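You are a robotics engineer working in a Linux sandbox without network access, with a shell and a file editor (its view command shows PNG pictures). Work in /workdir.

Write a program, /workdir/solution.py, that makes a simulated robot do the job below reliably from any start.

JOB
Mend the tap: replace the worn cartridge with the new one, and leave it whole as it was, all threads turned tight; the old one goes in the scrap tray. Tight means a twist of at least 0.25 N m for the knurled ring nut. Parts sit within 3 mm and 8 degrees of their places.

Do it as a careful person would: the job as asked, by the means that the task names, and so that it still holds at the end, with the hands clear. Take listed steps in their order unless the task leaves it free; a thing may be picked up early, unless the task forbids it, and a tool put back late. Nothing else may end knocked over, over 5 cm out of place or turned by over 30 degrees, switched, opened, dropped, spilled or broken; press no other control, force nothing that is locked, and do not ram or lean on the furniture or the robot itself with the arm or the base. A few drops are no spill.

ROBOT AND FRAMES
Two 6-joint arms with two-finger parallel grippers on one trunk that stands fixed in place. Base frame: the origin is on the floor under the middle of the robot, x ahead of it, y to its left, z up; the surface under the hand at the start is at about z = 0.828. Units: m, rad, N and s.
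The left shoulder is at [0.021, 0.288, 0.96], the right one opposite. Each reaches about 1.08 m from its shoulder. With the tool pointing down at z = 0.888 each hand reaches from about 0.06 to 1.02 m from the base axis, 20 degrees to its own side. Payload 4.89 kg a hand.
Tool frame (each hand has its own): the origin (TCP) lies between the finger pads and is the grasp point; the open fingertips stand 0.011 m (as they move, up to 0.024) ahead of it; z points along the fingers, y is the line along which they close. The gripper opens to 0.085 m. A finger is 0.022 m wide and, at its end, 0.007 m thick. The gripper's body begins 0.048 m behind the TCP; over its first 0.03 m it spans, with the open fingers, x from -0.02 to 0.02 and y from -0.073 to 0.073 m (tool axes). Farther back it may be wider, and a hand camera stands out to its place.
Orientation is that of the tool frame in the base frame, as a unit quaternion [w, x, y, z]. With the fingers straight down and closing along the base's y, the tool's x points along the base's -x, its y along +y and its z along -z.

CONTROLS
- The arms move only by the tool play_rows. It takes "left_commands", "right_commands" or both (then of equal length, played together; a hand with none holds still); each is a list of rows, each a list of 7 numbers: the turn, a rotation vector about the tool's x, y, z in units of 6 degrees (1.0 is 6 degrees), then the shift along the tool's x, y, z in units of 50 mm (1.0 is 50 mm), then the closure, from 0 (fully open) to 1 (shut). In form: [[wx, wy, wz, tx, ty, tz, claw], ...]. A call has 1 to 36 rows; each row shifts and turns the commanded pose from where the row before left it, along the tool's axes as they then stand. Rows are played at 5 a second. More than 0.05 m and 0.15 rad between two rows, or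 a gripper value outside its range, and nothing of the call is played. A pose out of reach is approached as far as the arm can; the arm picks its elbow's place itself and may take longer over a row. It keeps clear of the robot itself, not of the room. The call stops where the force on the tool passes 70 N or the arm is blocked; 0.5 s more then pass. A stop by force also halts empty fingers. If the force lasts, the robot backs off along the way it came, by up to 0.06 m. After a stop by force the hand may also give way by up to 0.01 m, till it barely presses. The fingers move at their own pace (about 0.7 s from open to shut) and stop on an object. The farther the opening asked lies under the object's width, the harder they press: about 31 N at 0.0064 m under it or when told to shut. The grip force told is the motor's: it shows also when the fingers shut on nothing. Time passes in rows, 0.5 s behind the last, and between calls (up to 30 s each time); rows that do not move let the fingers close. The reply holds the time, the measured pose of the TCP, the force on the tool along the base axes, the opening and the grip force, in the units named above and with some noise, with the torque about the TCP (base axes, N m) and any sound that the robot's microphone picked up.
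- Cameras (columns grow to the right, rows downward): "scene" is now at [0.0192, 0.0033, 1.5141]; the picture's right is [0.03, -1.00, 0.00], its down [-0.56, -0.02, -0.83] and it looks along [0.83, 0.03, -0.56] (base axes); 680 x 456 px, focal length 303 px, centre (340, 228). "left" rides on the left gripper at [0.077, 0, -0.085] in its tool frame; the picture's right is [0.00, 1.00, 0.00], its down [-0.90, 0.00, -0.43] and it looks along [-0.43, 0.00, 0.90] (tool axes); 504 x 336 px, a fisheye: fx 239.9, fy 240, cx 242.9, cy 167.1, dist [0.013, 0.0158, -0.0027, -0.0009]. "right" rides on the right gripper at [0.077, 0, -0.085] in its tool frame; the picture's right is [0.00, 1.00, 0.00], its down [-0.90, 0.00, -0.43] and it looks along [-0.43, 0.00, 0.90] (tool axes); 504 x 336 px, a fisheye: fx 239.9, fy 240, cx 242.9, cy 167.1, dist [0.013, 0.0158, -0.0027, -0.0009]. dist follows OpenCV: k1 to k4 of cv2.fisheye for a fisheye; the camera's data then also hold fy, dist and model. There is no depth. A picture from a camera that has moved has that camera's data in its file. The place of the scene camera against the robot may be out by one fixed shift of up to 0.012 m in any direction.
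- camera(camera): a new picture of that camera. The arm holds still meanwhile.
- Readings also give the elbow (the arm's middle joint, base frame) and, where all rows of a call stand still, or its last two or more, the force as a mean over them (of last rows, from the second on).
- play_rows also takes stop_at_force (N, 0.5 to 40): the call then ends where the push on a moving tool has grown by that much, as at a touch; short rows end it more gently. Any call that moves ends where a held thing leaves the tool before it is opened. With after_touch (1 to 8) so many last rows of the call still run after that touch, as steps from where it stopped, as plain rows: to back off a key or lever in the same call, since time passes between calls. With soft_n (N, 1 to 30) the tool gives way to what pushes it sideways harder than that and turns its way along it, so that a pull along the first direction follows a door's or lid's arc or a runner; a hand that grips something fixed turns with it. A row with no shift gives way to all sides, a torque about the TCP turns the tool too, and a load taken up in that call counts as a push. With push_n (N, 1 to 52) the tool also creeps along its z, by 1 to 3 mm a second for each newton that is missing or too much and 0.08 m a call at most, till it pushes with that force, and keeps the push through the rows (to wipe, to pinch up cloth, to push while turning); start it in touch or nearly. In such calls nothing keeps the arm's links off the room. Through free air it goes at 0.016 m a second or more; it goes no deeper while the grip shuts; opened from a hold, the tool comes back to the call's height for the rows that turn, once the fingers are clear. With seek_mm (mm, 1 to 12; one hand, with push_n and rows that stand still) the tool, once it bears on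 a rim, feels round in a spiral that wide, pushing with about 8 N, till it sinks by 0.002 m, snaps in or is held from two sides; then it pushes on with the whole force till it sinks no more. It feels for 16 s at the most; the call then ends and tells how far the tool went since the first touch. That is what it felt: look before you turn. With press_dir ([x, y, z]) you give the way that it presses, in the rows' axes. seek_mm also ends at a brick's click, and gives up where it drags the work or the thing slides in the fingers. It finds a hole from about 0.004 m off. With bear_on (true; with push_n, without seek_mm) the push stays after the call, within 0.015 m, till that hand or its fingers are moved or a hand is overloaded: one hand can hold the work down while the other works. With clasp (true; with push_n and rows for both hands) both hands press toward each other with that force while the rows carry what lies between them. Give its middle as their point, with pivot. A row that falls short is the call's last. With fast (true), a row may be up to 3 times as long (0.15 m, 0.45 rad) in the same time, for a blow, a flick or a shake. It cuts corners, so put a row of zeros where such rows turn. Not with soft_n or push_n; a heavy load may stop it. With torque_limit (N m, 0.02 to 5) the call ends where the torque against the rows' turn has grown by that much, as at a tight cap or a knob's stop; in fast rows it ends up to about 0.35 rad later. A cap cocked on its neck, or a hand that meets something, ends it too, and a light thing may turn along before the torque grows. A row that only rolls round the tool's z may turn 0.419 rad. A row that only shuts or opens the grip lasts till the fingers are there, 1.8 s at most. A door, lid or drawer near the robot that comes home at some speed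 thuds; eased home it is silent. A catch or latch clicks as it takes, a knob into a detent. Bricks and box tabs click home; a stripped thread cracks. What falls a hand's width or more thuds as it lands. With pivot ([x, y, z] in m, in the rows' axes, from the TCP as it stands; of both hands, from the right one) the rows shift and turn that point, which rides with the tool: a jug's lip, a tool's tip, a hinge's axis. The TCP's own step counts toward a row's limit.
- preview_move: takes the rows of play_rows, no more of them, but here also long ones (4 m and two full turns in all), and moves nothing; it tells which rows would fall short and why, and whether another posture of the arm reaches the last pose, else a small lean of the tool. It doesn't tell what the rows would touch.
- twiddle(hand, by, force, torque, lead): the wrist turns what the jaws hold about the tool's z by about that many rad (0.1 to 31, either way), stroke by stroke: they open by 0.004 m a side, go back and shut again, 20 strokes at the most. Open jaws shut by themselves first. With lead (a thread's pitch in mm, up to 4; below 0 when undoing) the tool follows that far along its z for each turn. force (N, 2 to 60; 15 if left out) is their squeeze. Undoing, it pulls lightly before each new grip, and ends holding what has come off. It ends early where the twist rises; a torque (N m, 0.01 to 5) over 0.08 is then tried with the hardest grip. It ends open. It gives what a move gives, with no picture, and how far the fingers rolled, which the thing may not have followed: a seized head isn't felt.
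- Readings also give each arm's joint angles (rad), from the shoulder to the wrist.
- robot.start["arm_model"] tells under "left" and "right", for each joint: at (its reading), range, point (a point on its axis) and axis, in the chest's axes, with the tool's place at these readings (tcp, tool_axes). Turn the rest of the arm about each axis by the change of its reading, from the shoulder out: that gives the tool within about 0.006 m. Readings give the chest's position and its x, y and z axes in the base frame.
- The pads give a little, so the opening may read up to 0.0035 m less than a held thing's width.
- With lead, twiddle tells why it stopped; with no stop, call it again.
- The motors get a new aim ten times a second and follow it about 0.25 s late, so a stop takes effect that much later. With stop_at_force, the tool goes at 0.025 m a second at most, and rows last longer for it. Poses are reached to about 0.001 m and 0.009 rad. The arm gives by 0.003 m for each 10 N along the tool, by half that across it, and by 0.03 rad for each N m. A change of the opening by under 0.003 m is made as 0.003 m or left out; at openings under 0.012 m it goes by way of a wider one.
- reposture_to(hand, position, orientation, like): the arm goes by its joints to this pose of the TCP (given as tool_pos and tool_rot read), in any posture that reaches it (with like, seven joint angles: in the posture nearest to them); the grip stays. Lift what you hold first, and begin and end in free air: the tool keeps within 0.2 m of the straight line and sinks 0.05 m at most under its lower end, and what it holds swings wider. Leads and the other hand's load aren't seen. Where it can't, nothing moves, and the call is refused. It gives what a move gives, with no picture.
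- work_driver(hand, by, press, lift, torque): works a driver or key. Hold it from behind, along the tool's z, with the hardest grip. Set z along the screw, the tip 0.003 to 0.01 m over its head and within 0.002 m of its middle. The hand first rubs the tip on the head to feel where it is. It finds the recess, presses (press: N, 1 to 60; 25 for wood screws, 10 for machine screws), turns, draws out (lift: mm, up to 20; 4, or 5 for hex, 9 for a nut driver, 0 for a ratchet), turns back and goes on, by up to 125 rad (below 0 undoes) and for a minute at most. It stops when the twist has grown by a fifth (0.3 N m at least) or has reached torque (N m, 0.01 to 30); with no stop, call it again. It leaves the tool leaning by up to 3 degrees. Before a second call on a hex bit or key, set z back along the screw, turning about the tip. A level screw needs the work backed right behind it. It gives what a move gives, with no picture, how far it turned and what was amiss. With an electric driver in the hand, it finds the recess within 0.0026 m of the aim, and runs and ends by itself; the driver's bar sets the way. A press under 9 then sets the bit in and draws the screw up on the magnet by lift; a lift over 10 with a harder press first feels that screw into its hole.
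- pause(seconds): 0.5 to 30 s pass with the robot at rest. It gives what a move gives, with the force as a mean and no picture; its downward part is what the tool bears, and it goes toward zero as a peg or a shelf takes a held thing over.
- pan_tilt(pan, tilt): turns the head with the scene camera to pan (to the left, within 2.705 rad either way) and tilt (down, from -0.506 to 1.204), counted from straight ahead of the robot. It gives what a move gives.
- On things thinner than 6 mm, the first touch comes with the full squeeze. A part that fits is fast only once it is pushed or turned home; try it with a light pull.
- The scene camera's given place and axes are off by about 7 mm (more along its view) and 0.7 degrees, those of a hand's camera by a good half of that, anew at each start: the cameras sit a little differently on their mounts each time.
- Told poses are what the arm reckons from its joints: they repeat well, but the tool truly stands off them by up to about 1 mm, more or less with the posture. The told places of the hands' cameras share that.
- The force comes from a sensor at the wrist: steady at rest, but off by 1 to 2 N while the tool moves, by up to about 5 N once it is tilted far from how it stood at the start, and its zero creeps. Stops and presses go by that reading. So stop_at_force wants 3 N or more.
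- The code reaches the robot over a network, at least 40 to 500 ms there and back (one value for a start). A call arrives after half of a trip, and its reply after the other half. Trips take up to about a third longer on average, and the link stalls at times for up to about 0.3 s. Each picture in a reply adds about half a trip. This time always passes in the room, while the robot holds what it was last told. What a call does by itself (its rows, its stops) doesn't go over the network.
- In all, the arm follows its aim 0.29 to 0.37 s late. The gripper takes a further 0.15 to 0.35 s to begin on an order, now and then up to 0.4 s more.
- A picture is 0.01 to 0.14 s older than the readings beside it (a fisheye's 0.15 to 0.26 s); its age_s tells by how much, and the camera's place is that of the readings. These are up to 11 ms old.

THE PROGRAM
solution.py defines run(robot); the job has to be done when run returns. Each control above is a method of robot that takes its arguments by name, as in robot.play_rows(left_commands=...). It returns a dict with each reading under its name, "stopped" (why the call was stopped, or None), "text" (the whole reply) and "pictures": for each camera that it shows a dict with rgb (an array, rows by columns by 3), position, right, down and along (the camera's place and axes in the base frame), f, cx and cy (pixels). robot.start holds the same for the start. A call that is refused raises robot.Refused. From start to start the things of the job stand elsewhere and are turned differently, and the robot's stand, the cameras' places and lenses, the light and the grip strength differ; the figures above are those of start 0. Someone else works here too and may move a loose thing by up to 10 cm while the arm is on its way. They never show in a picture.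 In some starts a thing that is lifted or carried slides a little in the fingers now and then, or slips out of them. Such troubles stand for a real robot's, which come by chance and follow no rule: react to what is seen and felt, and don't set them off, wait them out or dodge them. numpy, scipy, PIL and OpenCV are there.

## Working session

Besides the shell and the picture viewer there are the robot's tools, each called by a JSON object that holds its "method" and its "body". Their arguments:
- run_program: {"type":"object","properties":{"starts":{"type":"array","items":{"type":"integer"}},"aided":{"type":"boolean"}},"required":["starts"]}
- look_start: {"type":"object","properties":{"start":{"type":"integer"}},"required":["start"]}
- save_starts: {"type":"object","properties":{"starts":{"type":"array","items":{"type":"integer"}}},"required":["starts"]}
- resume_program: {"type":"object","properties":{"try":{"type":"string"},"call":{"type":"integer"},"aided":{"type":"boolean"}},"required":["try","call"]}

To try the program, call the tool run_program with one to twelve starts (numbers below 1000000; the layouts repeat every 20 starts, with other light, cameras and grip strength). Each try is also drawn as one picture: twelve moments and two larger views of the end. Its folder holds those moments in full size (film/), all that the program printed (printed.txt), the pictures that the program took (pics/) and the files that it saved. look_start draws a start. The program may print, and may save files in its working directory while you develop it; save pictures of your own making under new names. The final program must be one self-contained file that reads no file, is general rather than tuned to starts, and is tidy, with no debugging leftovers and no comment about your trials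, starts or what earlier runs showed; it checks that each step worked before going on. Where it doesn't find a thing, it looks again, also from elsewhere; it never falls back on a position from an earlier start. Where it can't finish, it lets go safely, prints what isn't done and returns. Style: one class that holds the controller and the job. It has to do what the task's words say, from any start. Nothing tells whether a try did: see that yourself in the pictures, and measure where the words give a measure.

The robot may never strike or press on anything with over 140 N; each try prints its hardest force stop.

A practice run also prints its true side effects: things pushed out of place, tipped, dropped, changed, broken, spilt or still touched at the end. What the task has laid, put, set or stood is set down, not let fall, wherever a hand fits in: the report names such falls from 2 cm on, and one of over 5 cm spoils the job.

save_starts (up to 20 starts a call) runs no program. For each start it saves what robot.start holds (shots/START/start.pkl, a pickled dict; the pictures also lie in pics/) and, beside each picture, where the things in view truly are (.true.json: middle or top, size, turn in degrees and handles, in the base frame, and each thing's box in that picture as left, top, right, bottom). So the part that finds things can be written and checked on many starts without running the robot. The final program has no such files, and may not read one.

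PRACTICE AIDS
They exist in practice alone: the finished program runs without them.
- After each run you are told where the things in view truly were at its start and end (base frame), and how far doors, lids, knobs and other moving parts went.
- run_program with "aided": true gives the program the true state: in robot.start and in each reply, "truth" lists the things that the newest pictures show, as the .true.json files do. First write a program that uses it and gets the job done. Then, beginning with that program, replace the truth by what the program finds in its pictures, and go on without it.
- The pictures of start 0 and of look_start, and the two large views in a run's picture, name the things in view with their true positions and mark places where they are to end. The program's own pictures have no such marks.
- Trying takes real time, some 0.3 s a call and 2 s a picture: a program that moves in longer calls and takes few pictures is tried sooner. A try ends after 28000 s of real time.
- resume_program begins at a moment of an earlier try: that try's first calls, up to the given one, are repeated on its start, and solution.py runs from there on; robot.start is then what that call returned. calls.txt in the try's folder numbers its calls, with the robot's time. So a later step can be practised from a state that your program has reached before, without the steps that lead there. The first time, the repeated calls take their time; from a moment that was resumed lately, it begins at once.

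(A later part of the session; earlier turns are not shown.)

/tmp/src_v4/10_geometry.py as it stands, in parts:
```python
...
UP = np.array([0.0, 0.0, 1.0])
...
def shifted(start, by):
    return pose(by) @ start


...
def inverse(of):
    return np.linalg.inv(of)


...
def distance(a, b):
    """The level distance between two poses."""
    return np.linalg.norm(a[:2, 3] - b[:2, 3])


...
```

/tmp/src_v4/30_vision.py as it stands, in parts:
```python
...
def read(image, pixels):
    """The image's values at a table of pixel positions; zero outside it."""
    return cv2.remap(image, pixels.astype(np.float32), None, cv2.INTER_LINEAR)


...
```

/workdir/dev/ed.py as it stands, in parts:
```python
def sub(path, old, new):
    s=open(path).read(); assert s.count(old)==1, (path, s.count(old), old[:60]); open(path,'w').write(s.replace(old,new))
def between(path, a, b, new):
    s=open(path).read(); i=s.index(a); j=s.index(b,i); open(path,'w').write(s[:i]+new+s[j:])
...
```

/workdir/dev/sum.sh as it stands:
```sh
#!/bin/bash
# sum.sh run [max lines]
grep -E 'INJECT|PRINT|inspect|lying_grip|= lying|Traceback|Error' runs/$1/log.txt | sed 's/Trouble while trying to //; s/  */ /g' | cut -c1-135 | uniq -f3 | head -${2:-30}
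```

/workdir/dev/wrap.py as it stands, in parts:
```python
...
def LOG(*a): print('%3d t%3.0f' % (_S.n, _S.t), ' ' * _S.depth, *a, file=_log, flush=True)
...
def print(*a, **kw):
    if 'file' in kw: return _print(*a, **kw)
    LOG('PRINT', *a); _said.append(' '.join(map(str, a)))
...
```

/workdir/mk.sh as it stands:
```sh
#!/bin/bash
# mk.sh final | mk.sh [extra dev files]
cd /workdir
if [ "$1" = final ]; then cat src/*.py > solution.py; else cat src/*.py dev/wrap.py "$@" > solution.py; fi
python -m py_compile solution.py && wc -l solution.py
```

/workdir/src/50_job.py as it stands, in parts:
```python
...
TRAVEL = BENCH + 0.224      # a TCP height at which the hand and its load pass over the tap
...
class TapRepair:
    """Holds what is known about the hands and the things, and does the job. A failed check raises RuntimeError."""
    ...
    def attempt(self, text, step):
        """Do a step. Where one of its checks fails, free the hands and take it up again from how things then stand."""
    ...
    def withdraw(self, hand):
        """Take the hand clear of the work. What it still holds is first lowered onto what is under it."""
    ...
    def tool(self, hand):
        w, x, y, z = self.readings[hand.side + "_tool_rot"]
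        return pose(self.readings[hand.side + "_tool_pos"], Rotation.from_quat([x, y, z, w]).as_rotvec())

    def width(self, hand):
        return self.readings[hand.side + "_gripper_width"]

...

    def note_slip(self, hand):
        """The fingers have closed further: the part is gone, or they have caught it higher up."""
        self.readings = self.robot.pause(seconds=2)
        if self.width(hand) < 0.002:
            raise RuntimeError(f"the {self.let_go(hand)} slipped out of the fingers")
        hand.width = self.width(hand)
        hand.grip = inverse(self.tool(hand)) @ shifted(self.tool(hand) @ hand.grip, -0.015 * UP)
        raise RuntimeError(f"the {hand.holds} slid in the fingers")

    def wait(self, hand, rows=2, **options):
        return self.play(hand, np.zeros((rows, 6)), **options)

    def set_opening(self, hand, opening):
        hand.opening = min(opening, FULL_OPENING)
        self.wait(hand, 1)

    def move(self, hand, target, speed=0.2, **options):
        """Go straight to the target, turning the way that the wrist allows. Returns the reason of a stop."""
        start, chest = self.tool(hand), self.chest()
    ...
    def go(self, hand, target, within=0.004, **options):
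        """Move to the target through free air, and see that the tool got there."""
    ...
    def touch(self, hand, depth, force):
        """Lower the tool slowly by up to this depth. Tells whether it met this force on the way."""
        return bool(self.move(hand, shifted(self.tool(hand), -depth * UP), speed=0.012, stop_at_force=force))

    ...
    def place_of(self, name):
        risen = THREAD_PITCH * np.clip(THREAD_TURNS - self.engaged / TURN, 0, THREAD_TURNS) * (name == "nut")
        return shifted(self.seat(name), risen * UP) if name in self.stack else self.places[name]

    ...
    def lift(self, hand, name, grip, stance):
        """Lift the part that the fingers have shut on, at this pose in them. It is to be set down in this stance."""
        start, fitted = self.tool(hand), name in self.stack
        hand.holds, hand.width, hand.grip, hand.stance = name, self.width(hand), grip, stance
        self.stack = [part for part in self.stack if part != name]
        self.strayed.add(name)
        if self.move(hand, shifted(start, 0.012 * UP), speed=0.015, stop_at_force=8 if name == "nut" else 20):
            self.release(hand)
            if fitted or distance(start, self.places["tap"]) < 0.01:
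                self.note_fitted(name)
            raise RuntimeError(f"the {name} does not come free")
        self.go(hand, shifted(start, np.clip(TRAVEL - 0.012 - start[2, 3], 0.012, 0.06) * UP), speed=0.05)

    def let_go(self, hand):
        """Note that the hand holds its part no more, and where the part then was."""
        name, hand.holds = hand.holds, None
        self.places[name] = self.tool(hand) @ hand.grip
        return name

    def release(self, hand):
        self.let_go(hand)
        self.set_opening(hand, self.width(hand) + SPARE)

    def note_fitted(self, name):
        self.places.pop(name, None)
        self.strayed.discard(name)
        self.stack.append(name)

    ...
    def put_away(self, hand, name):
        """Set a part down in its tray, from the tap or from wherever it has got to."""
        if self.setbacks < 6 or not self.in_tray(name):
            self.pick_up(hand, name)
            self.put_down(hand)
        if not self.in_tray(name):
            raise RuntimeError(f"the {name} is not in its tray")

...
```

```bash
cd /workdir; cat src/30_vision.py src/40_arm.py; cat dev/ed.py dev/inject.py dev/p1.py dev/lay.py
```

```text
# ---------------------------------------------------------------------------------------------- vision

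def finger_reach(opening):
    """How far the fingertips stand ahead of the TCP at this opening."""
    return np.interp(opening, [0.0, 0.024, 0.049, 0.056, 0.07, 0.085], [0.0243, 0.024, 0.0215, 0.0205, 0.0168, 0.011])


def gripper(opening):
    """The room that the fingers and their links take up, as a shape in the tool frame."""
    def contains(points):
        behind = finger_reach(opening) - points[..., 2]
        side = np.abs(points[..., 1]) - opening / 2
        links = np.maximum(behind - 0.03, 0)
        return ((behind > -0.0007) & (np.abs(points[..., 0]) < 0.012 + np.minimum(links, 0.008))
                & (side > -0.0007) & (side < 0.009 + 2 * links))
    return [SimpleNamespace(contains=contains, low=np.array([-0.02, -0.1, -0.08]), high=np.array([0.02, 0.1, 0.025]))]


def make_view(picture, mount, blockers=()):
    """A picture with its lens and its pose, corrected by how the camera sits on its mount."""
    told = pose(picture["position"])
    told[:3, :3] = Rotation.from_matrix(np.c_[picture["right"], picture["down"], picture["along"]]).as_matrix()
    rgb = np.asarray(picture["rgb"], np.float32)
    return SimpleNamespace(told=told, pose=told @ mount, image=cv2.GaussianBlur(rgb, (0, 0), 0.7), maps={},
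                           focal=np.array([picture["f"], picture.get("fy", picture["f"])]),
                           centre=np.array([picture["cx"], picture["cy"]]), dist=picture.get("dist"),
                           blockers=list(blockers))


def project(view, points):
    seen = (points - view.pose[:3, 3]) @ view.pose[:3, :3]
    if view.dist is None:
        scale = 1 / np.maximum(seen[..., 2], MM)
    else:
        off_axis = np.hypot(seen[..., 0], seen[..., 1]) + 1e-9
        angle = np.arctan2(off_axis, seen[..., 2])
        scale = angle * np.polyval([*view.dist[3::-1], 1], angle ** 2) / off_axis
    return view.centre + view.focal * seen[..., :2] * scale[..., None]


def read(image, pixels):
    """The image's values at a table of pixel positions; zero outside it."""
    return cv2.remap(image, pixels.astype(np.float32), None, cv2.INTER_LINEAR)


def feature_map(view, kind, blur):
    """Per pixel, how well it matches a paint, or (for "edge") the doubled angle of the edge that runs there."""
    if (kind, blur) not in view.maps:
        if blur:
            result = cv2.GaussianBlur(feature_map(view, kind, 0), (0, 0), blur) * (1 + blur / 3 if kind == "edge" else 1)
        elif kind == "edge":
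            gx, gy = (cv2.Sobel(view.image, cv2.CV_32F, *order, scale=1 / 8) for order in ((1, 0), (0, 1)))
            xx, yy, xy = (gx * gx).sum(2), (gy * gy).sum(2), (gx * gy).sum(2)
            result = np.dstack([xx - yy, 2 * xy]) / (xx + yy + 50)[..., None]
        else:
            hue, saturation, value = cv2.split(cv2.cvtColor(view.image / 255, cv2.COLOR_RGB2HSV))
            if kind == "grey":
                margin = np.minimum((0.33 - saturation) / 0.1, (value - 0.1) / 0.08)
            elif kind == "black":
                margin = (0.25 - value) / 0.1
            else:
                middle, tolerance, least = HUES[kind]
                margin = np.minimum((tolerance - np.abs(wrap(hue - middle, 360))) / 5, (saturation - least) / 0.15)
                margin = np.minimum(margin, (value - 0.08) / 0.05)
            result = np.clip(margin + 0.5, 0, 1)
        view.maps[kind, blur] = result.astype(np.float32)
    return view.maps[kind, blur]


def changes(view, earlier, known):
    """Per pixel, how much has changed round it since an earlier view from the same place, but for the known hulls."""
    now, near = view.image * np.median(earlier.image / (view.image + 1), (0, 1)), np.ones((5, 5), np.uint8)
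    difference = np.maximum(now - cv2.dilate(earlier.image, near), cv2.erode(earlier.image, near) - now).max(2)
    changed = np.clip(difference / 12 - 0.5, 0, 1).astype(np.float32)
    for hull in known:
        border = cv2.convexHull(np.clip(project(view, hull), -999, 1999).astype(np.int32))
        cv2.fillConvexPoly(changed, border, 0)
        cv2.polylines(changed, [border], True, 0, 7)
    return cv2.GaussianBlur(changed, (0, 0), 8)


def unhidden(view, points, bodies):
    """Which points have none of the (shape, pose) bodies between them and the camera."""
    clear = np.ones(len(points), bool)
    for shape, where in bodies:
        start = carry(inverse(where), points)
        ray = unit(carry(inverse(where), view.pose[:3, 3]) - start) + 1e-9
        for part in shape:
            walls = (np.array([part.low, part.high])[:, None] - start) / ray
            enter, leave = np.maximum(walls.min(0).max(1), 1.2 * MM), walls.max(0).min(1)
            test = clear & (enter < leave)
            if test.any():
                way = np.linspace(enter[test], leave[test], 16)[..., None]
                clear[test] = ~part.contains(start[test] + way * ray[test]).any(0)
    return clear


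def in_sight(view, points):
    """Which points lie in the picture with none of the view's blockers before them."""
    pixels = project(view, points)
    framed = np.all((pixels > 4) & (pixels < np.array(view.image.shape[1::-1]) - 5), 1)
    return framed & unhidden(view, points, view.blockers)


def outline(view, bodies, spacing=3):
    """The visible edges of (shape, pose) bodies: points `spacing` pixels apart, directions, and the share in sight."""
    found = []
    for shape, where in bodies:
        samples = np.concatenate([part.samples for part in shape])
        facing = np.einsum("nkc,nc->nk", samples[:, 2:], carry(inverse(where), view.pose[:3, 3]) - samples[:, 0]) > 0
        crease = np.einsum("nc,nc->n", samples[:, 2], samples[:, 3]) < 0.75
        samples = samples[(facing[:, 0] != facing[:, 1]) | (crease & facing[:, 0])] @ where[:3, :3].T
        samples[:, 0] += where[:3, 3]
        found.append(samples)
    found = np.concatenate(found)
    lifted = found[:, 0] + 0.4 * MM * unit(found[:, 2] + found[:, 3])
    kept = np.flatnonzero(unhidden(view, lifted, bodies))
    kept = kept[np.unique(np.floor(project(view, found[kept, 0]) / spacing) @ [1, 1000], return_index=True)[1]]
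    seen = kept[in_sight(view, lifted[kept])]
    return found[seen, 0], found[seen, 1], len(seen) / max(len(kept), 1)


def painted(view, bodies):
    """For each painted solid of the bodies: its paint and points that the view should show in that paint."""
    result = []
    for shape, where in bodies:
        for part in shape:
            if part.paint:
                others = [([other for other in its if other is not part], at) for its, at in bodies]
                points = carry(where, part.cloud)
                points = points[in_sight(view, points) & unhidden(view, points, others)]
                if len(points) >= 6:
                    result.append((part.paint, points[:20]))
    return result


def edge_normals(view, points, directions):
    along = unit(project(view, points + 1e-4 * directions) - project(view, points))
    return np.stack([-along[..., 1], along[..., 0]], -1)


def match(view, bodies, shifts=np.zeros((1, 3)), blur=0, spacing=3):
    """How well the bodies agree with the picture, from 0 to about 1, at each of these shifts from their poses."""
    points, directions, share = outline(view, bodies, spacing)
    if len(points) * spacing < 40:
        return np.zeros(len(shifts))
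    nx, ny = edge_normals(view, points, directions).T
    field = read(feature_map(view, "edge", blur), project(view, points + shifts[:, None]))
    score = np.mean(field[..., 0] * (nx * nx - ny * ny) + field[..., 1] * 2 * nx * ny, 1) * min(2 * share, 1)
    paints = [read(feature_map(view, paint, blur / 2), project(view, spots + shifts[:, None])).mean(1)
              for paint, spots in painted(view, bodies)]
    return score * (0.4 + 0.6 * np.mean(paints, 0)) if paints else score


def edge_offsets(view, pixels, normals, reach):
    """How far along each normal the picture's likeliest edge lies, and a weight that tells how clear it is."""
    steps = np.arange(-reach - 1.5, reach + 1.6, 0.5)
    line = pixels[:, None] + steps[:, None] * normals[:, None]
    profile = sum(read(view.image, line + side * normals[:, None, ::-1] * [1, -1]) for side in (-1, 0, 1)) / 3
    slope = np.linalg.norm(profile[:, 2:] - profile[:, :-2], axis=2)
    low, mid, high, steps = slope[:, :-2], slope[:, 1:-1], slope[:, 2:], steps[2:-2]
    clearness = (mid >= low) * (mid > high) * mid ** 2 / (mid ** 2 + 100)
    best = np.argmax(clearness * np.exp(-(steps / reach) ** 2), 1)
    low, mid, high, clearness = (table[np.arange(len(best)), best] for table in (low, mid, high, clearness))
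    return steps[best] + 0.25 * (high - low) / np.maximum(2 * mid - low - high, 1e-6) * (clearness > 0), clearness


def fit(views, groups, mount_freedom=0.0, reaches=(4, 3, 2, 2, 1.5, 1.5)):
    """Move each group's pose, and the camera's mount if that is free, till the edges lie on those in the views.

    A group has bodies (shape, pose within the group), a pose, and a freedom: the matrix whose columns are the
    shifts and turns (base axes) that the pose may take, each as long as it is uncertain.
    """
    count = 6 * len(groups) + 6
    total = np.zeros(count)
    mount_freedom = np.eye(6) * mount_freedom
    for reach in reaches:
        tables, offsets, weights = [], [], []
        for view in views:
            for k, group in enumerate(groups):
                points, directions, _ = outline(view, placed(group))
                if len(points) == 0:
                    continue
                pixels, normals = project(view, points), edge_normals(view, points, directions)
                slope = np.stack([np.sum((project(view, points + 1e-5 * axis) - pixels) * normals, 1) / 1e-5
                                  for axis in np.eye(3)], 1)
                table = np.zeros((len(points), count))
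                table[:, 6 * k:6 * k + 6] = np.c_[slope, np.cross(points - group.pose[:3, 3], slope)] @ group.freedom
                table[:, -6:] = -np.c_[slope @ view.pose[:3, :3],
                                       np.cross(points - view.pose[:3, 3], slope) @ view.pose[:3, :3]] @ mount_freedom
                offset, weight = edge_offsets(view, pixels, normals, reach)
                tables.append(table), offsets.append(offset), weights.append(weight)
        if not tables:
            return
        table, offset, weight = np.vstack(tables), np.concatenate(offsets), np.concatenate(weights)
        step = np.zeros(count)
        for _ in range(5):
            trust = weight / (1 + ((offset - table @ step) / (0.35 * reach)) ** 2)
            step = np.linalg.solve(table.T @ (table * trust[:, None]) + np.eye(count), table.T @ (trust * offset) - total)
        total += step
        for group, part in zip(groups, step.reshape(-1, 6)):
            change = group.freedom @ part
            group.pose = pose(group.pose[:3, 3] + change[:3], change[3:]) @ shifted(group.pose, -group.pose[:3, 3])
        change = mount_freedom @ step[-6:]
        for view in views:
            view.pose = view.pose @ pose(change[:3], change[3:])


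def placed(group):
    return [(shape, group.pose @ within) for shape, within in group.bodies]


def make_group(bodies, where, freedom):
    return SimpleNamespace(bodies=bodies, pose=where, freedom=np.eye(6) * freedom)


def search(view, bodies, guess, span, radius, freedom):
    """The best match of the bodies within a yaw span and a level radius of the guessed pose, and its pose."""
    size = max(np.linalg.norm(carry(within, part.samples[:, 0])[:, :2], axis=1).max()
               for shape, within in bodies for part in shape)
    pixel = np.linalg.norm(guess[:3, 3] - view.pose[:3, 3]) / view.focal[0]
    step = min(np.clip(size / 7, 2 * pixel, 5 * pixel), max(radius / 2, 2 * pixel))
    turn, tile = 1.3 * step / size, 120 * pixel
    tiles = [shift for shift in grid(max(radius - tile / 2, 0), tile) if np.linalg.norm(shift) < radius + tile / 2]
    trials = [shifted(spun(guess, angle), shift) for shift in tiles
              for angle in turn * np.arange(-round(span / turn), round(span / turn) + 1)]
    shifts, unblocked = grid(min(radius, tile / 2), step), SimpleNamespace(**vars(view) | {"blockers": []})
    for keep in (10, 5, 2):
        scored = []
        for where in trials:
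            scores = match(unblocked if shifts.max() > 0.03 else view, placed(make_group(bodies, where, 0)),
                           shifts, round(step / pixel) * 0.6, 4)
            scores[np.linalg.norm(where[:3, 3] + shifts - guess[:3, 3], axis=1) > radius + 2 * step] = -1
            scored.append((scores.max(), shifted(where, shifts[scores.argmax()])))
        best = [where for _, where in sorted(scored, key=first, reverse=True)[:keep]]
        if step < 2.5 * pixel and keep < 10:
            break
        step, turn = max(step / 2, pixel), turn / 2
        shifts = grid(2 * step, step)
        trials = [spun(where, angle) for where in best for angle in ((-turn, 0, turn) if span else (0,))]
    groups = [make_group(bodies, where, freedom) for where in best[:2]]
    for group in groups:
        fit([view], [group])
    return max(((match(view, placed(group))[0], group.pose) for group in groups), key=first)


def locate(views, shape, trials, shifts):
    """The best matches in all views of a shape that is free to lie anyhow near the trial poses, with their poses."""
    def agreement(where, *options):
        return np.mean([match(view, [(shape, where)], *options) for view in views], 0)

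    scored = []
    for where in trials:
        scores = agreement(where, shifts, 4, 6)
        scored.append((scores.max(), shifted(where, shifts[scores.argmax()])))
    groups = [make_group([(shape, np.eye(4))], where, [0.005] * 3 + [0.1] * 3)
              for _, where in sorted(scored, key=first, reverse=True)[:10]]
    for group in groups:
        fit(views, [group], reaches=(8, 6, 5, 4, 3, 2, 2, 1.5))
    return [(agreement(group.pose)[0], group.pose) for group in groups]

# ---------------------------------------------------------------------------------------------- arm

def arm_pose(model, joints):
    """The tool's pose in the chest's axes at these joint angles, and its Jacobian."""
    total, axes, points = np.eye(4), [], []
    for angle, at, point, axis in zip(joints, model["at"], np.array(model["point"]), np.array(model["axis"])):
        axes.append(total[:3, :3] @ axis)
        points.append(carry(total, point))
        turn = pose(turn=axis * (angle - at))
        total = total @ shifted(turn, point - carry(turn, point))
    tool = pose(model["tcp"])
    tool[:3, :3] = Rotation.from_matrix(np.transpose(model["tool_axes"])).as_matrix()
    tool = total @ tool
    return tool, np.c_[np.cross(axes, tool[:3, 3] - points), axes].T


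def arm_joints(model, target, joints):
    """Joint angles near the given ones that put the tool at the target (chest's axes), and what is left over."""
    joints = np.array(joints, float)
    for _ in range(25):
        tool, jacobian = arm_pose(model, joints)
        error = np.r_[target[:3, 3] - tool[:3, 3], rotation_vector(target @ inverse(tool))]
        if np.linalg.norm(error) < 1e-4:
            break
        step = jacobian.T @ np.linalg.solve(jacobian @ jacobian.T + 1e-4 * np.eye(6), error)
        joints += step / max(1, np.abs(step[:6]).max() / 0.4)
        joints[3] = max(joints[3], 0.05)
    return joints, np.linalg.norm(error)


def hand_points(opening):
    """Points all over the fingers, their links, the gripper's body, the camera and the wrist, in the tool frame."""
    reach, half = finger_reach(opening), opening / 2
    side = np.vstack([lattice((-0.011, half, reach - 0.035), (0.011, half + 0.008, reach), 0.005),
                      lattice((-0.018, half, reach - 0.05), (0.018, half + 0.02, reach - 0.035), 0.009),
                      lattice((-0.02, 0.02, -0.078), (0.02, min(half + 0.04, 0.073), reach - 0.05), 0.012)])
    return np.vstack([side, side * [1, -1, 1], lattice((-0.04, -0.045, -0.16), (0.04, 0.045, -0.078), 0.015),
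                      lattice((0.04, -0.025, -0.115), (0.097, 0.025, -0.07), 0.012),
                      lattice((-0.06, -0.06, -0.31), (0.06, 0.06, -0.17), 0.02)])

def sub(path, old, new):
    s=open(path).read(); assert s.count(old)==1, (path, s.count(old), old[:60]); open(path,'w').write(s.replace(old,new))
def between(path, a, b, new):
    s=open(path).read(); i=s.index(a); j=s.index(b,i); open(path,'w').write(s[:i]+new+s[j:])
G,S,V,J,W='src/10_geometry.py','src/20_shapes.py','src/30_vision.py','src/50_job.py','dev/wrap.py'

# ==== dev: drop injector
_INJ = SimpleNamespace(rng=None, plan={}, carries={}, held=None, calls=0)
def _plan(job, parts, tilts):
    _INJ.rng = rng = np.random.default_rng(int(abs(job.robot.start['left_tool_pos'][0]) * 1e4 + abs(job.robot.start['right_tool_pos'][1]) * 1e8) + SEED)
    for name in parts:
        _INJ.plan[name] = dict(carry=int(rng.integers(1, 3)) if 'cart' not in name else 1, call=int(rng.integers(1, 5)), tilt=float(rng.choice(tilts)) * rng.choice([-1, 1]), axis=int(rng.random() < .75))
    LOG('PLAN', _INJ.plan)
_lift = TapRepair.lift
def _lift2(self, hand, name, *a):
    _INJ.carries[name] = _INJ.carries.get(name, 0) + 1; _INJ.calls = 0
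    return _lift(self, hand, name, *a)
TapRepair.lift = _lift2
_play = TapRepair.play
def _play2(self, hand, rows, **options):
    p = _INJ.plan.get(hand.holds)
    if p and p['carry'] == _INJ.carries.get(hand.holds) and np.any(rows) and not options:
        _INJ.calls += 1
        if _INJ.calls >= p['call']:
            del _INJ.plan[hand.holds]; name = hand.holds
            k = int(_INJ.rng.integers(1, len(rows) + 1)); _play(self, hand, rows[:k])
            high = self.tool(hand)[2, 3] > BENCH + 0.2 or (self.tool(hand)[2, 3] > BENCH + 0.1 and distance(self.tool(hand), self.places['tap']) > .15)
            n = int(abs(p['tilt']) / 0.14) if high else 0; row = np.zeros(6); row[p['axis']] = 0.14 * np.sign(p['tilt'])
            if n and distance(self.tool(hand), self.places['tap']) < .15: _play(self, hand, [np.r_[0, 0, 0, 0, 0, -.02]])
            if n: _play(self, hand, [row] * n)
            hand.holds = None; hand.opening = hand.width + 0.02; _play(self, hand, np.zeros((1, 6)))
            if n: _play(self, hand, [-row] * n)
            LOG('INJECT', name, 'tilt', n * 8, 'at', self.tool(hand)[:3, 3] / MM)
            hand.holds = name; hand.opening = 0
            return _play(self, hand, np.zeros((1, 6)))
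    return _play(self, hand, rows, **options)
TapRepair.play = _play2
SEED = 1
def MAIN(job):
    _plan(job, list(PARTS), [0, 0, 0.5, 1.0])
    job.run()

# ==== dev: lay parts down with a leaning hand, then recover
def _lay(job, name, rng):
    hand = job.left
    if name == 'nut':
        job.places[name] = job.places[name] @ pose((0, 0, .016), (np.pi, 0, 0))
        try: job.pick_up(hand, name)
        except RuntimeError as e: LOG('PRINT fake', e)
        else: job.put_down(hand)
        job.strayed.add(name); return
    job.pick_up(hand, name)
    tray = job.places['parts tray']
    best = None
    for _ in range(300):
        p = carry(tray, np.r_[rng.uniform(-.04, .05), rng.uniform(-.08, .08), 0])
        room = min([np.linalg.norm((carry(job.places[o], HULLS[o]) - p)[:, :2], axis=1).min() for o in job.standing(name)] + [.09])
        tool = tool_down(p + .05 * UP, rng.uniform(-.7, .7), rng.choice([-1, 1]) * (rng.uniform(1.25, 1.6) if name in ('lever', 'dome') else rng.uniform(.8, 1.15)))
        if tool[0, 2] < 0: tool = spun(tool, np.pi)
        if tool[2, 0] < 0: continue
        if name == 'lever': tool = tool @ pose(turn=(0, 0, rng.choice([0, 1.57, -1.57])))
        low = min(carry(tool @ hand.grip, HULLS[name])[:, 2].min() - .012, carry(tool, hand_points(hand.width + .02))[:, 2].min() - .016)
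        tool = shifted(tool, (BENCH + .004 - low) * UP)
        if room > .05 and job.choose(hand, [tool], hand.width + .02, job.obstacles(name)) is not None: best = tool; break
    if best is None: LOG('no lay'); return job.put_down(hand)
    job.travel(hand, shifted(best, .1 * UP)); job.go(hand, best, speed=.06)
    job.release(hand); job.strayed.add(name)
    job.go(hand, shifted(job.tool(hand) @ pose((0, 0, -.04)), .03 * UP), speed=.05)
    job.go(hand, shifted(job.tool(hand), .08 * UP))
    LOG('INJECT laid', name)
def MAIN(job):
    rng = np.random.default_rng(int(abs(job.robot.start['left_tool_pos'][0]) * 1e4) + SEED)
    job.attempt('survey', job.survey)
    for name in ('new cartridge', 'lever', 'dome', 'nut'):
        if name in job.stack and not job.attempt('off', lambda: job.put_away(job.left, name)): return
        if name not in LAY: continue
        for _ in range(TIMES):
            if not job.attempt('lay', lambda: _lay(job, name, rng)): return
            ok = job.attempt('recover ' + name, lambda: job.put_away(job.left, name))
            print('RECOVERED' if ok else 'LOST', name, _err(name, job.places[name]))
            if not ok: return
    job.withdraw(job.left); job.withdraw(job.right)
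SEED = 1; LAY = ('nut', 'new cartridge'); TIMES = 1
```

```bash
cd /workdir; for r in runs/021_* runs/025_*; do echo "== $r"; grep -m1 -A14 '> pick_up left lever' $r/log.txt | grep -E 'pop|stop_a=20' | head -3 | cut -c1-150; done; sed -n 60,66p runs/025_start34/calls.txt; sed -n 62,67p runs/025_start34/truth.jsonl | cut -c1-420
```

```text
== runs/021_start20
 31 t 69   . l 1 at [ 671.7  -61.5 1006. ] F [ 0.2 -0.2  0. ] Tz -0.01 w41.6  pop
 32 t 71   . l 5 stop_a=20 at [ 671.8  -61.4 1016.8] F [ 0.2 -0.1 -1.6] Tz 0.0 w41.6  
== runs/021_start21
 32 t 70   . l 5 stop_a=20 at [ 767.    69.9 1017.1] F [-0.2 -0.1 -1.3] Tz 0.0 w41.6  pop
== runs/021_start22
 38 t 81   . l 5 stop_a=20 at [ 691.8   35.6 1017.8] F [ 0.2  0.2 -1.4] Tz -0.01 w41.7  pop
== runs/021_start23
 35 t 74   . l 5 stop_a=20 at [ 624.9  120.7 1017.7] F [ 0.1  0.3 -1.5] Tz 0.01 w41.6  pop
== runs/021_start24
 35 t 73   . l 1 at [ 584.7   85.7 1006.1] F [-0.3  0.1  0.5] Tz 0.01 w41.6  pop
 36 t 75   . l 5 stop_a=20 at [ 584.7   85.9 1017.4] F [ 1.   0.  -1.7] Tz 0.0 w41.6  
== runs/021_start25
 37 t 72   . l 1 at [ 630.3   -3.  1005.7] F [0.2 0.1 0.2] Tz 0.01 w41.7  pop
 38 t 73   . l 5 stop_a=20 at [ 630.4   -3.3 1017.7] F [ 0.   0.  -1.2] Tz 0.01 w41.7  
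== runs/021_start26
 31 t 65   . l 1 at [ 630.    43.8 1005.7] F [ 0.1  0.3 -0.3] Tz 0.01 w41.7  pop
 32 t 67   . l 5 stop_a=20 at [ 630.6   43.9 1017.7] F [-0.5  0.7 -1.5] Tz -0.01 w41.7  
== runs/021_start27
 37 t 77   . l 1 at [ 601.1  -33.4 1005.8] F [-0.2 -0.1  0.2] Tz 0.01 w41.6  pop
 38 t 79   . l 5 stop_a=20 at [ 601.   -33.  1018.3] F [-0.7  0.  -1.6] Tz -0.02 w41.6  
== runs/021_start28
 35 t 82   . l 5 stop_a=20 at [ 718.8 -107.8 1017.7] F [ 0.6 -0.2 -2.4] Tz 0.0 w41.5  pop
== runs/021_start29
 38 t 75   . l 5 stop_a=20 at [ 555.    30.3 1018.1] F [ 0.1 -0.5 -1. ] Tz -0.02 w41.5  pop
== runs/021_start30
 36 t 73   . l 5 stop_a=20 at [ 607.9  -28.2 1018. ] F [-0.3  0.1 -0.9] Tz 0.0 w41.6  pop
== runs/021_start31
 35 t 72   . l 5 stop_a=20 at [ 531.7  -69.6 1017.7] F [-0.5  0.1 -1.2] Tz -0.01 w41.6  pop
== runs/025_start32
 67 t117   . l 1 at [ 642.2   17.6 1005.9] F [ 0.7  3.1 -0.1] Tz 0.02 w41.5  pop
 68 t119   . l 5 stop_a=20 at [ 642.3   17.7 1018. ] F [ 0.4  0.4 -1.7] Tz 0.01 w41.5  
== runs/025_start33
 66 t117   . l 1 at [ 557.1  -44.4 1006.3] F [ 0.3 -0.5 -0.1] Tz -0.03 w41.6  pop
 67 t118   . l 5 stop_a=20 at [ 556.9  -44.3 1018.2] F [ 0.  -0.4 -1.7] Tz -0.03 w41.6  
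== runs/025_start34
 63 t112   . l 1 at [ 640.9  -50.5 1006.1] F [0.3 0.9 0.6] Tz -0.01 w41.5  pop
 64 t113   . l 5 stop_a=20 at [ 641.2  -50.7 1007.4] F [-0.8  0.8  0.2] Tz 0.01 w41.5 the force on the tool changed by a 
== runs/025_start35
 60 t109   . l 1 at [ 571.3   29.4 1006. ] F [-0.3  0.   0. ] Tz -0.01 w41.6  pop
 61 t111   . l 5 stop_a=20 at [ 571.1   29.6 1017.9] F [-0.1 -0.4 -1.6] Tz -0.01 w41.6  
== runs/025_start36
 63 t112   . l 1 at [ 590.1   25.3 1005.6] F [-0.6  0.   0.4] Tz 0.0 w41.5  pop
 64 t114   . l 5 stop_a=20 at [ 590.2   25.3 1017. ] F [ 0.   0.3 -1.3] Tz -0.01 w41.5  
== runs/025_start37
 62 t110   . l 1 at [ 634.1   -7.4 1005.6] F [0.1 1.  0.5] Tz 0.0 w41.6  pop
 63 t111   . l 5 stop_a=20 at [ 633.8   -7.5 1017.5] F [ 0.   0.9 -1.5] Tz -0.02 w41.6  
== runs/025_start38
 58 t108   . l 5 stop_a=20 at [ 762.1   38.2 1017.5] F [-0.1  0.3 -1.9] Tz 0.0 w41.6  pop
== runs/025_start39
 60 t127   . l 1 at [ 683.9  101.2 1006.5] F [ 0.4 -3.3  0.4] Tz 0.0 w41.7  pop
 61 t129   . l 5 stop_a=20 at [ 683.9  101.2 1007.9] F [-1.3 -0.8  2.1] Tz 0.01 w41.7 the force on the tool changed by a 
60 105.7 s camera
61 107.3 s play_rows
62 109.6 s play_rows
63 111.6 s play_rows
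64 113.4 s play_rows
65 114.9 s play_rows
66 117.1 s play_rows
{"n": 61, "t": 107.3, "L": [0.6399, -0.0504, 1.0418], "Lq": [0.0, -0.194, 0.981, 0.002], "Lw": 0.0571, "R": [0.4013, -0.4801, 1.1983], "Rq": [0.0, 0.0, 1.0, -0.002], "Rw": 0.0852, "heard": null, "stopped": null, "things": {"spare mixer tap": [0.612, -0.062, 0.895, -67.0, 0], "new cartridge": [0.64, 0.149, 0.868, -55.0, 0], "cover dome": [0.641, -0.051, 0.964, -67.0, 0], "tap lever": [0.611, -0.063, 0.999, -67.0, 0], 
{"n": 62, "t": 109.6, "L": [0.6409, -0.0503, 1.0062], "Lq": [0.0, -0.194, 0.981, -0.003], "Lw": 0.0571, "R": [0.4013, -0.4802, 1.1982], "Rq": [0.0, 0.0, 1.0, -0.002], "Rw": 0.0852, "heard": null, "stopped": null, "things": {"spare mixer tap": [0.612, -0.062, 0.895, -67.0, 0], "new cartridge": [0.64, 0.149, 0.868, -55.0, 0], "cover dome": [0.641, -0.051, 0.964, -67.0, 0], "tap lever": [0.611, -0.063, 0.999, -67.0, 0],
{"n": 63, "t": 111.6, "L": [0.6409, -0.0505, 1.0061], "Lq": [0.0, -0.194, 0.981, -0.003], "Lw": 0.0415, "R": [0.4013, -0.4802, 1.1982], "Rq": [0.0, 0.0, 1.0, -0.002], "Rw": 0.0852, "heard": "pop", "stopped": null, "things": {"spare mixer tap": [0.612, -0.062, 0.895, -67.0, 0], "new cartridge": [0.64, 0.149, 0.868, -55.0, 0], "cover dome": [0.641, -0.051, 0.964, -67.0, 0], "tap lever": [0.611, -0.063, 0.998, -67.0, 0]
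{"n": 64, "t": 113.4, "L": [0.6412, -0.0507, 1.0074], "Lq": [0.001, -0.194, 0.981, -0.003], "Lw": 0.0415, "R": [0.4012, -0.4801, 1.1983], "Rq": [0.0, 0.0, 1.0, -0.002], "Rw": 0.0852, "heard": null, "stopped": "stopped in row 5 (left hand): the force on the tool changed by as much as was asked; the commanded pose now lies on the row's line, as far along as the tool got", "things": {"spare mixer tap": [0.612, -0.062, 0
{"n": 65, "t": 114.9, "L": [0.6412, -0.0507, 1.0064], "Lq": [0.001, -0.194, 0.981, -0.003], "Lw": 0.0576, "R": [0.4013, -0.4802, 1.1982], "Rq": [0.0, 0.0, 1.0, -0.002], "Rw": 0.0852, "heard": null, "stopped": null, "things": {"spare mixer tap": [0.612, -0.062, 0.895, -67.0, 0], "new cartridge": [0.64, 0.149, 0.868, -55.0, 0], "cover dome": [0.641, -0.051, 0.964, -67.0, 0], "tap lever": [0.611, -0.063, 1.0, -67.0, 0],
{"n": 66, "t": 117.1, "L": [0.6413, -0.0507, 1.0422], "Lq": [0.0, -0.194, 0.981, -0.003], "Lw": 0.0576, "R": [0.4013, -0.4802, 1.1982], "Rq": [0.0, 0.0, 1.0, -0.002], "Rw": 0.0852, "heard": null, "stopped": null, "things": {"spare mixer tap": [0.612, -0.062, 0.895, -67.0, 0], "new cartridge": [0.64, 0.149, 0.868, -55.0, 0], "cover dome": [0.641, -0.051, 0.964, -67.0, 0], "tap lever": [0.611, -0.063, 1.0, -67.0, 0], "
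```

```bash
cd /workdir; cat > /tmp/e.py <<'EOF'
exec(open('dev/ed.py').read())
between(J, '    def note_slip(', '    def wait(', '''    def note_slip(self, hand):
        """The fingers have closed further: the part is gone, or they have caught it higher up.

        Over the tap they may have caught the cartridge in its stead, so there the load is set back at once.
        """
        self.readings, name = self.robot.pause(seconds=2), hand.holds
        if self.width(hand) < 0.002:
            raise RuntimeError(f"the {self.let_go(hand)} slipped out of the fingers")
        hand.width = self.width(hand)
        hand.grip = inverse(self.tool(hand)) @ shifted(self.tool(hand) @ hand.grip, -0.015 * UP)
        if "cartridge" not in name and distance(self.tool(hand), self.places["tap"]) < 0.015:
            self.touch(hand, 0.06, 6)
            self.release(hand)
            if self.stack == ["worn cartridge"]:
                self.note_strayed("worn cartridge")
        raise RuntimeError(f"the {name} slid in the fingers")

''')
sub(J, '''        self.stack = [part for part in self.stack if part != name]
        self.strayed.add(name)
        if self.move(hand, shifted(start, 0.012 * UP)''', '''        self.note_strayed(name)
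        if self.move(hand, shifted(start, 0.012 * UP)''')
sub(J, '''        self.go(hand, shifted(start, np.clip(TRAVEL - 0.012 - start[2, 3], 0.012, 0.06) * UP), speed=0.05)
''', '''        for rise in np.linspace(0.012, np.clip(TRAVEL - 0.012 - start[2, 3], 0.012, 0.06), 3)[1:]:
            self.go(hand, shifted(start, rise * UP), stop_at_force=20)
''')
sub(J, '''    def note_fitted(self, name):
''', '''    def note_strayed(self, name):
        self.places[name] = self.place_of(name)
        self.stack = [part for part in self.stack if part != name]
        self.strayed.add(name)

    def note_fitted(self, name):
''')
EOF
python /tmp/e.py; grep -n 'self.places\[name\]\|self.standing' src/50_job.py | wc -l; ./mk.sh
```

```text
27
1498 solution.py
```

{"method": "run_program", "body": {"starts": [32], "aided": true}}

```text
start 32: the program ran to its end; ended at 666 s after 340 calls; force stops 0; side effects: none; picture: runs/026_start32/film.png
truly, at the start (base frame, m): spare mixer tap middle [0.613, 0.008, 0.895], turned -71.0 degrees; new cartridge middle [0.595, 0.217, 0.868], turned 36.0 degrees; cover dome middle [0.642, 0.018, 0.964], turned -71.0 degrees; tap lever middle [0.611, 0.008, 0.999], turned -71.0 degrees; scrap tray top [0.597, -0.205, 0.832], turned -122.0 degrees; scrap tray middle [0.597, -0.205, 0.843], turned -122.0 degrees; tap parts tray middle [0.614, 0.29, 0.834], turned -90.0 degrees; rechargeable battery middle [0.78, -0.2, 0.853], turned -80.0 degrees; battery tester test button middle [0.796, -0.284, 0.851], slid to -0.0 (shut 0.0, open 0.003); rechargeable battery middle [0.8, -0.165, 0.853], turned -80.0 degrees
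truly, at the end (base frame, m): spare mixer tap middle [0.613, 0.008, 0.895], turned -71.0 degrees; cover dome middle [0.642, 0.018, 0.964], turned -71.0 degrees; tap lever middle [0.611, 0.008, 0.999], turned -72.0 degrees; worn cartridge middle [0.597, -0.205, 0.868], turned -59.0 degrees; scrap tray top [0.597, -0.205, 0.832], turned -122.0 degrees; mixer tap leaflet middle [0.615, 0.669, 0.961], turned -86.0 degrees; tap parts tray middle [0.614, 0.29, 0.834], turned -90.0 degrees
truly, parts that move: battery tester test button slides from 0 (shut) to 3 (open) mm: -0 at the start, -0 to -0 on the way, -0 at the end; ultraviolet box lid turns from 0 (shut) to 100 (open) degrees: -0 at the start, -0 to -0 on the way, -0 at the end; top centre bench drawer slides from 0 (shut) to 380 (open) mm: 0 at the start, 0 to 0 on the way, 0 at the end; wax warmer heat dial turns from 0 (shut) to 180 (open) degrees: 0 at the start, 0 to 0 on the way, 0 at the end; top right bench drawer slides from 0 (shut) to 380 (open) mm: 0 at the start, 0 to 0 on the way, 0 at the end
t 665.5 calls 340 cpu 42 troubles 0 The tap is mended.
```

```bash
cd /workdir; cat > dev/catch.py <<'EOF'

# ==== dev: let the part fall during its lift and shut the fingers on what is left
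_C = SimpleNamespace(todo={}, rng=None)
_go = TapRepair.go
def _go2(self, hand, target, *a, **kw):
    name = hand.holds
    if name in _C.todo and kw.get('stop_at_force') == 20:
        rise = _C.todo.pop(name); hand.holds = None
        self.set_opening(hand, hand.width + 0.012)
        self.move(hand, shifted(self.tool(hand), rise * UP))
        self.set_opening(hand, 0); LOG('INJECT', name, rise, 'w', self.width(hand))
        hand.holds = name
        target = shifted(self.tool(hand), 0.022 * UP)
    return _go(self, hand, target, *a, **kw)
TapRepair.go = _go2
def MAIN(job):
    k = int(abs(job.robot.start['left_tool_pos'][0]) * 1e4)
    _C.todo = {'dome': 0.022, 'nut': [0.006, 0.018, 0.022][k % 3]}
    job.attempt('survey', job.survey)
    for hand, name in ((job.left, 'lever'), (job.left, 'dome'), (job.left, 'nut'), (job.right, 'worn cartridge')):
        if not job.attempt('off ' + name, lambda: job.put_away(hand, name)): return
    job.withdraw(job.left); job.withdraw(job.right); print('DONE')
EOF
./mk.sh dev/catch.py
```

```text
1520 solution.py
```

{"method": "run_program", "body": {"starts": [32,5,12], "aided": true}}

```text
start 32: the program ran to its end; ended at 532 s after 278 calls; force stops 0; side effects: none; picture: runs/027_start32/film.png
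truly, at the start (base frame, m): spare mixer tap middle [0.613, 0.008, 0.895], turned -71.0 degrees; new cartridge middle [0.595, 0.217, 0.868], turned 36.0 degrees; cover dome middle [0.642, 0.018, 0.964], turned -71.0 degrees; tap lever middle [0.611, 0.008, 0.999], turned -71.0 degrees; scrap tray top [0.597, -0.205, 0.832], turned -122.0 degrees; scrap tray middle [0.597, -0.205, 0.843], turned -122.0 degrees; tap parts tray middle [0.614, 0.29, 0.834], turned -90.0 degrees; rechargeable battery middle [0.78, -0.2, 0.853], turned -80.0 degrees; battery tester test button middle [0.796, -0.284, 0.851], slid to -0.0 (shut 0.0, open 0.003); rechargeable battery middle [0.8, -0.165, 0.853], turned -80.0 degrees
truly, at the end (base frame, m): spare mixer tap middle [0.619, 0.01, 0.895], turned -72.0 degrees; new cartridge middle [0.595, 0.217, 0.868], turned 36.0 degrees; knurled ring nut middle [0.56, 0.282, 0.84], turned -103.0 degrees; cover dome middle [0.667, 0.261, 0.847], turned -103.0 degrees; tap lever middle [0.623, 0.357, 0.849], turned -90.0 degrees; worn cartridge middle [0.597, -0.204, 0.868], turned -61.0 degrees; scrap tray top [0.597, -0.205, 0.832], turned -122.0 degrees; mixer tap leaflet middle [0.615, 0.669, 0.961], turned -86.0 degrees; tap parts tray middle [0.614, 0.29, 0.834], turned -90.0 degrees
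truly, parts that move: battery tester test button slides from 0 (shut) to 3 (open) mm: -0 at the start, -0 to -0 on the way, -0 at the end; ultraviolet box lid turns from 0 (shut) to 100 (open) degrees: -0 at the start, -0 to -0 on the way, -0 at the end; top centre bench drawer slides from 0 (shut) to 380 (open) mm: 0 at the start, 0 to 0 on the way, 0 at the end; wax warmer heat dial turns from 0 (shut) to 180 (open) degrees: 0 at the start, 0 to 0 on the way, 0 at the end; top right bench drawer slides from 0 (shut) to 380 (open) mm: 0 at the start, 0 to 0 on the way, 0 at the end
t 531.5 calls 278 cpu 39 troubles 3 DONE

start 5: the program ran to its end; ended at 880 s after 430 calls; force stops 0; side effects: none; picture: runs/027_start5/film.png
truly, at the start (base frame, m): spare mixer tap middle [0.602, 0.007, 0.895], turned -111.0 degrees; new cartridge middle [0.557, 0.187, 0.868], turned 175.0 degrees; cover dome middle [0.631, -0.004, 0.964], turned -111.0 degrees; tap lever middle [0.6, 0.008, 0.999], turned -111.0 degrees; scrap tray top [0.529, -0.236, 0.832], turned -81.0 degrees; tap parts tray middle [0.564, 0.279, 0.834], turned -92.0 degrees; reading glasses middle [0.76, 0.1, 0.849], turned -78.0 degrees; measuring jug middle [0.79, 0.32, 0.9], turned 110.0 degrees; scrap tray middle [0.529, -0.236, 0.843], turned -81.0 degrees; silver ring middle [0.73, -0.04, 0.832], turned -90.0 degrees
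truly, at the end (base frame, m): spare mixer tap middle [0.605, 0.006, 0.895], turned -110.0 degrees; new cartridge middle [0.557, 0.187, 0.868], turned 175.0 degrees; knurled ring nut middle [0.634, -0.005, 0.965], turned -2.0 degrees; cover dome middle [0.528, 0.267, 0.847], turned -109.0 degrees; tap lever middle [0.54, 0.348, 0.849], turned -92.0 degrees; worn cartridge middle [0.632, -0.004, 0.964], turned -110.0 degrees; scrap tray top [0.529, -0.236, 0.832], turned -81.0 degrees; tap parts tray middle [0.564, 0.279, 0.834], turned -92.0 degrees; measuring jug middle [0.79, 0.32, 0.9], turned 110.0 degrees; reading glasses middle [0.76, 0.1, 0.849], turned -78.0 degrees; top centre bench drawer middle [0.65, 0.202, 0.682], slid to 0.0 (shut 0.0, open 0.38); wax disc middle [0.75, 0.51, 0.836], turned -80.0 degrees; brass bangle middle [0.865, 0.18, 0.832], turned -90.0 degrees; silver ring middle [0.73, -0.04, 0.832], turned -90.0 degrees; wax disc middle [0.82, 0.5, 0.836], turned -80.0 degrees; mixer tap leaflet middle [0.577, 0.662, 0.961], turned -91.0 degrees
truly, parts that move: battery tester test button slides from 0 (shut) to 3 (open) mm: -0 at the start, -0 to -0 on the way, -0 at the end; scent diffuser mist button slides from 0 (shut) to 3 (open) mm: -0 at the start, -0 to -0 on the way, -0 at the end; ultraviolet box lid turns from 0 (shut) to 100 (open) degrees: -0 at the start, -0 to -0 on the way, -0 at the end; top centre bench drawer slides from 0 (shut) to 380 (open) mm: 0 at the start, 0 to 0 on the way, 0 at the end; wax warmer heat dial turns from 0 (shut) to 180 (open) degrees: 0 at the start, 0 to 0 on the way, 0 at the end; middle centre bench drawer slides from 0 (shut) to 380 (open) mm: 0 at the start, 0 to 0 on the way, 0 at the end
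t 879.6 calls 430 cpu 109 troubles 10 Trouble while trying to off nut: the nut is not where it was

start 12: the program ran to its end; ended at 512 s after 272 calls; force stops 0; side effects: none; picture: runs/027_start12/film.png
truly, at the start (base frame, m): spare mixer tap middle [0.613, 0.008, 0.895], turned -71.0 degrees; new cartridge middle [0.595, 0.217, 0.868], turned 36.0 degrees; cover dome middle [0.642, 0.018, 0.964], turned -71.0 degrees; tap lever middle [0.611, 0.008, 0.999], turned -71.0 degrees; scrap tray top [0.597, -0.205, 0.832], turned -122.0 degrees; scrap tray middle [0.597, -0.205, 0.843], turned -122.0 degrees; rechargeable battery middle [0.78, -0.2, 0.853], turned -80.0 degrees; rechargeable battery middle [0.8, -0.165, 0.853], turned -80.0 degrees; battery tester test button middle [0.796, -0.284, 0.851], slid to -0.0 (shut 0.0, open 0.003)
truly, at the end (base frame, m): spare mixer tap middle [0.617, 0.01, 0.895], turned -72.0 degrees; new cartridge middle [0.595, 0.217, 0.868], turned 36.0 degrees; knurled ring nut middle [0.558, 0.279, 0.84], turned -102.0 degrees; cover dome middle [0.666, 0.26, 0.847], turned -100.0 degrees; tap lever middle [0.624, 0.358, 0.849], turned -90.0 degrees; worn cartridge middle [0.594, -0.204, 0.868], turned -76.0 degrees; scrap tray top [0.597, -0.205, 0.832], turned -122.0 degrees; mixer tap leaflet middle [0.615, 0.669, 0.961], turned -86.0 degrees; tap parts tray middle [0.614, 0.29, 0.834], turned -90.0 degrees
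truly, parts that move: battery tester test button slides from 0 (shut) to 3 (open) mm: -0 at the start, -0 to -0 on the way, -0 at the end; ultraviolet box lid turns from 0 (shut) to 100 (open) degrees: -0 at the start, -0 to -0 on the way, -0 at the end; top right bench drawer slides from 0 (shut) to 380 (open) mm: 0 at the start, 0 to 0 on the way, 0 at the end; top centre bench drawer slides from 0 (shut) to 380 (open) mm: 0 at the start, 0 to 0 on the way, 0 at the end; wax warmer heat dial turns from 0 (shut) to 180 (open) degrees: 0 at the start, 0 to 0 on the way, 0 at the end; middle centre bench drawer slides from 0 (shut) to 380 (open) mm: 0 at the start, 0 to 0 on the way, 0 at the end
t 511.7 calls 272 cpu 36 troubles 3 DONE
```

```bash
cd /workdir; for r in 027_start32 027_start12; do echo == $r; ./dev/sum.sh $r 20 2>/dev/null || dev/sum.sh $r; done; echo == 5; dev/sum.sh 027_start5 40; python dev/events.py runs/027_start5 | cut -c1-200
```

```text
== 027_start32
 96 t166 INJECT dome 0.022 w 0.0121
100 t173 PRINT off dome: the dome slid in the fingers
112 t195 = inspect left dome at [642.7 17.7 964.1] q0.63 err [-0.2 -0.6 0.6] yaw 72.3 tilt 0.5/0 cpu1
174 t346 INJECT nut 0.022 w 0.0121
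178 t353 PRINT off nut: the nut slid in the fingers
190 t374 = inspect left nut at [648.1 19.1 961. ] q0.48 err [ 0. -0.2 1.2] yaw 82.9 tilt 0.5/0 cpu1
199 t393 PRINT off nut: the nut does not come free
249 t487 = inspect right worn cartridge at [647. 19.5 965.6] q0.55 err [ 0.3 -1.1 0.3] yaw -0.8 tilt 0.8/0 cpu2
278 t532 PRINT DONE
== 027_start12
 93 t154 INJECT dome 0.022 w 0.012
 97 t160 PRINT off dome: the dome slid in the fingers
109 t181 = inspect left dome at [642. 17.9 964.1] q0.64 err [ 1.2 -0.5 -0.2] yaw -79.9 tilt 2.4/0 cpu1
166 t325 INJECT nut 0.022 w 0.012
170 t333 PRINT off nut: the nut slid in the fingers
182 t353 = inspect left nut at [645.8 19.3 961. ] q0.44 err [-0.1 -0.7 1.3] yaw -127.5 tilt 1.0/0 cpu1
191 t372 PRINT off nut: the nut does not come free
244 t469 = inspect right worn cartridge at [644.6 19.6 965.6] q0.52 err [ 2.1 2.2 -0.3] yaw -106.1 tilt 3.2/0 cpu2
272 t512 PRINT DONE
== 5
 92 t168 INJECT dome 0.022 w 0.012
 96 t175 PRINT off dome: the dome slid in the fingers
108 t198 = inspect left dome at [629.2 -3.4 964.1] q0.62 err [-0.1 0.4 -0.8] yaw 21.9 tilt 1.2/0 cpu1
165 t349 INJECT nut 0.006 w 0.0228
169 t358 PRINT off nut: the nut slid in the fingers
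181 t380 = inspect left nut at [632.4 -4.6 961. ] q0.41 err [-1.4 0.2 0. ] yaw 79.9 tilt 0.7/0 cpu2
200 t413 = inspect left nut at [564.4 303.4 848. ] q0.58 err [-106.7 270.9 -111.2] yaw 152.8 tilt 2.7/0 cpu8
206 t428 PRINT off nut: the nut is not where it was
223 t460 = inspect left nut at [527.3 265.9 847. ] q0.56 err [-106. 271.8 -111.2] yaw -89.2 tilt 1.5/0 cpu6
229 t473 PRINT off nut: the nut is not where it was
246 t505 = inspect left nut at [528. 266.8 847. ] q0.35 err [-105.8 272.9 -110.7] yaw -102.7 tilt 5.6/0 cpu6
266 t544 = inspect left nut at [564.4 303.4 848. ] q0.59 err [-106.8 270.9 -111.3] yaw -87.9 tilt 1.9/0 cpu7
272 t564 PRINT off nut: the nut is not where it was
289 t597 = inspect left nut at [527.2 265.9 847. ] q0.63 err [-106.6 271.5 -111. ] yaw 137.3 tilt 0.7/0 cpu6
295 t610 PRINT off nut: the nut is not where it was
312 t644 = inspect left nut at [527.5 266.5 847. ] q0.62 err [-107.1 270.8 -111.3] yaw -28.1 tilt 1.7/0 cpu6
318 t657 PRINT off nut: the nut is not where it was
335 t688 = inspect left nut at [527. 265.8 847. ] q0.30 err [-104.2 272.4 -111.3] yaw -162.8 tilt 11.2/0 cpu6
355 t726 = inspect left nut at [564.4 303.4 848. ] q0.54 err [-106.8 271.3 -111.3] yaw 168.1 tilt 3.5/0 cpu8
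361 t740 PRINT off nut: the nut is not where it was
378 t772 = inspect left nut at [527.3 266.3 847. ] q0.57 err [-106.3 271.1 -111.6] yaw 107.4 tilt 1.5/0 cpu7
384 t786 PRINT off nut: the nut is not where it was
401 t819 = inspect left nut at [527.7 266.1 847. ] q0.64 err [-106.9 271.2 -111.1] yaw 46.5 tilt 1.8/0 cpu7
407 t833 PRINT off nut: the nut is not where it was
424 t864 = inspect left nut at [527.1 266.2 847. ] q0.58 err [-106.7 270.9 -111.6] yaw 32.4 tilt 2.2/0 cpu6
430 t880 PRINT off nut: the nut is not where it was
== runs/027_start5
  t 163-165 cover dome [0.63, -0.004, 0.975, -111.0, 0] -> [0.63, -0.004, 0.965, -113.0, 0] | in L [-1.4 -0.2  9. ] -111 -> [-1.4 -0.1 19. ] -113 w 0.068
  t 222-226 cover dome [0.633, -0.004, 1.044, -112.0, 0] -> [0.526, 0.267, 1.044, -109.0, 2] | in L [1.9 0.2 8.5] -163 -> [2.3 0.3 7.7] -159 w 0.056
  t 345-346 knurled ring nut [0.633, -0.005, 0.977, -5.0, 0] -> [0.634, -0.005, 0.965, -2.0, 0] | in L [-0.9  0.4 14.9] 21 -> [-1.9  0.8 26.9] 24 w 0.0612
  t 349-351 knurled ring nut [0.634, -0.005, 0.965, -2.0, 0] -> [0.634, -0.004, 0.983, -2.0, 0] | in L [-2.2  0.7 32.8] 24 -> [-1.7  0.9 36.5] 24 w 0.0228
  t 353-356 knurled ring nut [0.634, -0.004, 0.983, -2.0, 0] -> [0.634, -0.005, 0.965, -2.0, 0] | in L [-1.9  0.7 36.5] 24 -> [-1.7 -0.  32.9] 24 w 0.0228
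   118:pop 163:pop
```

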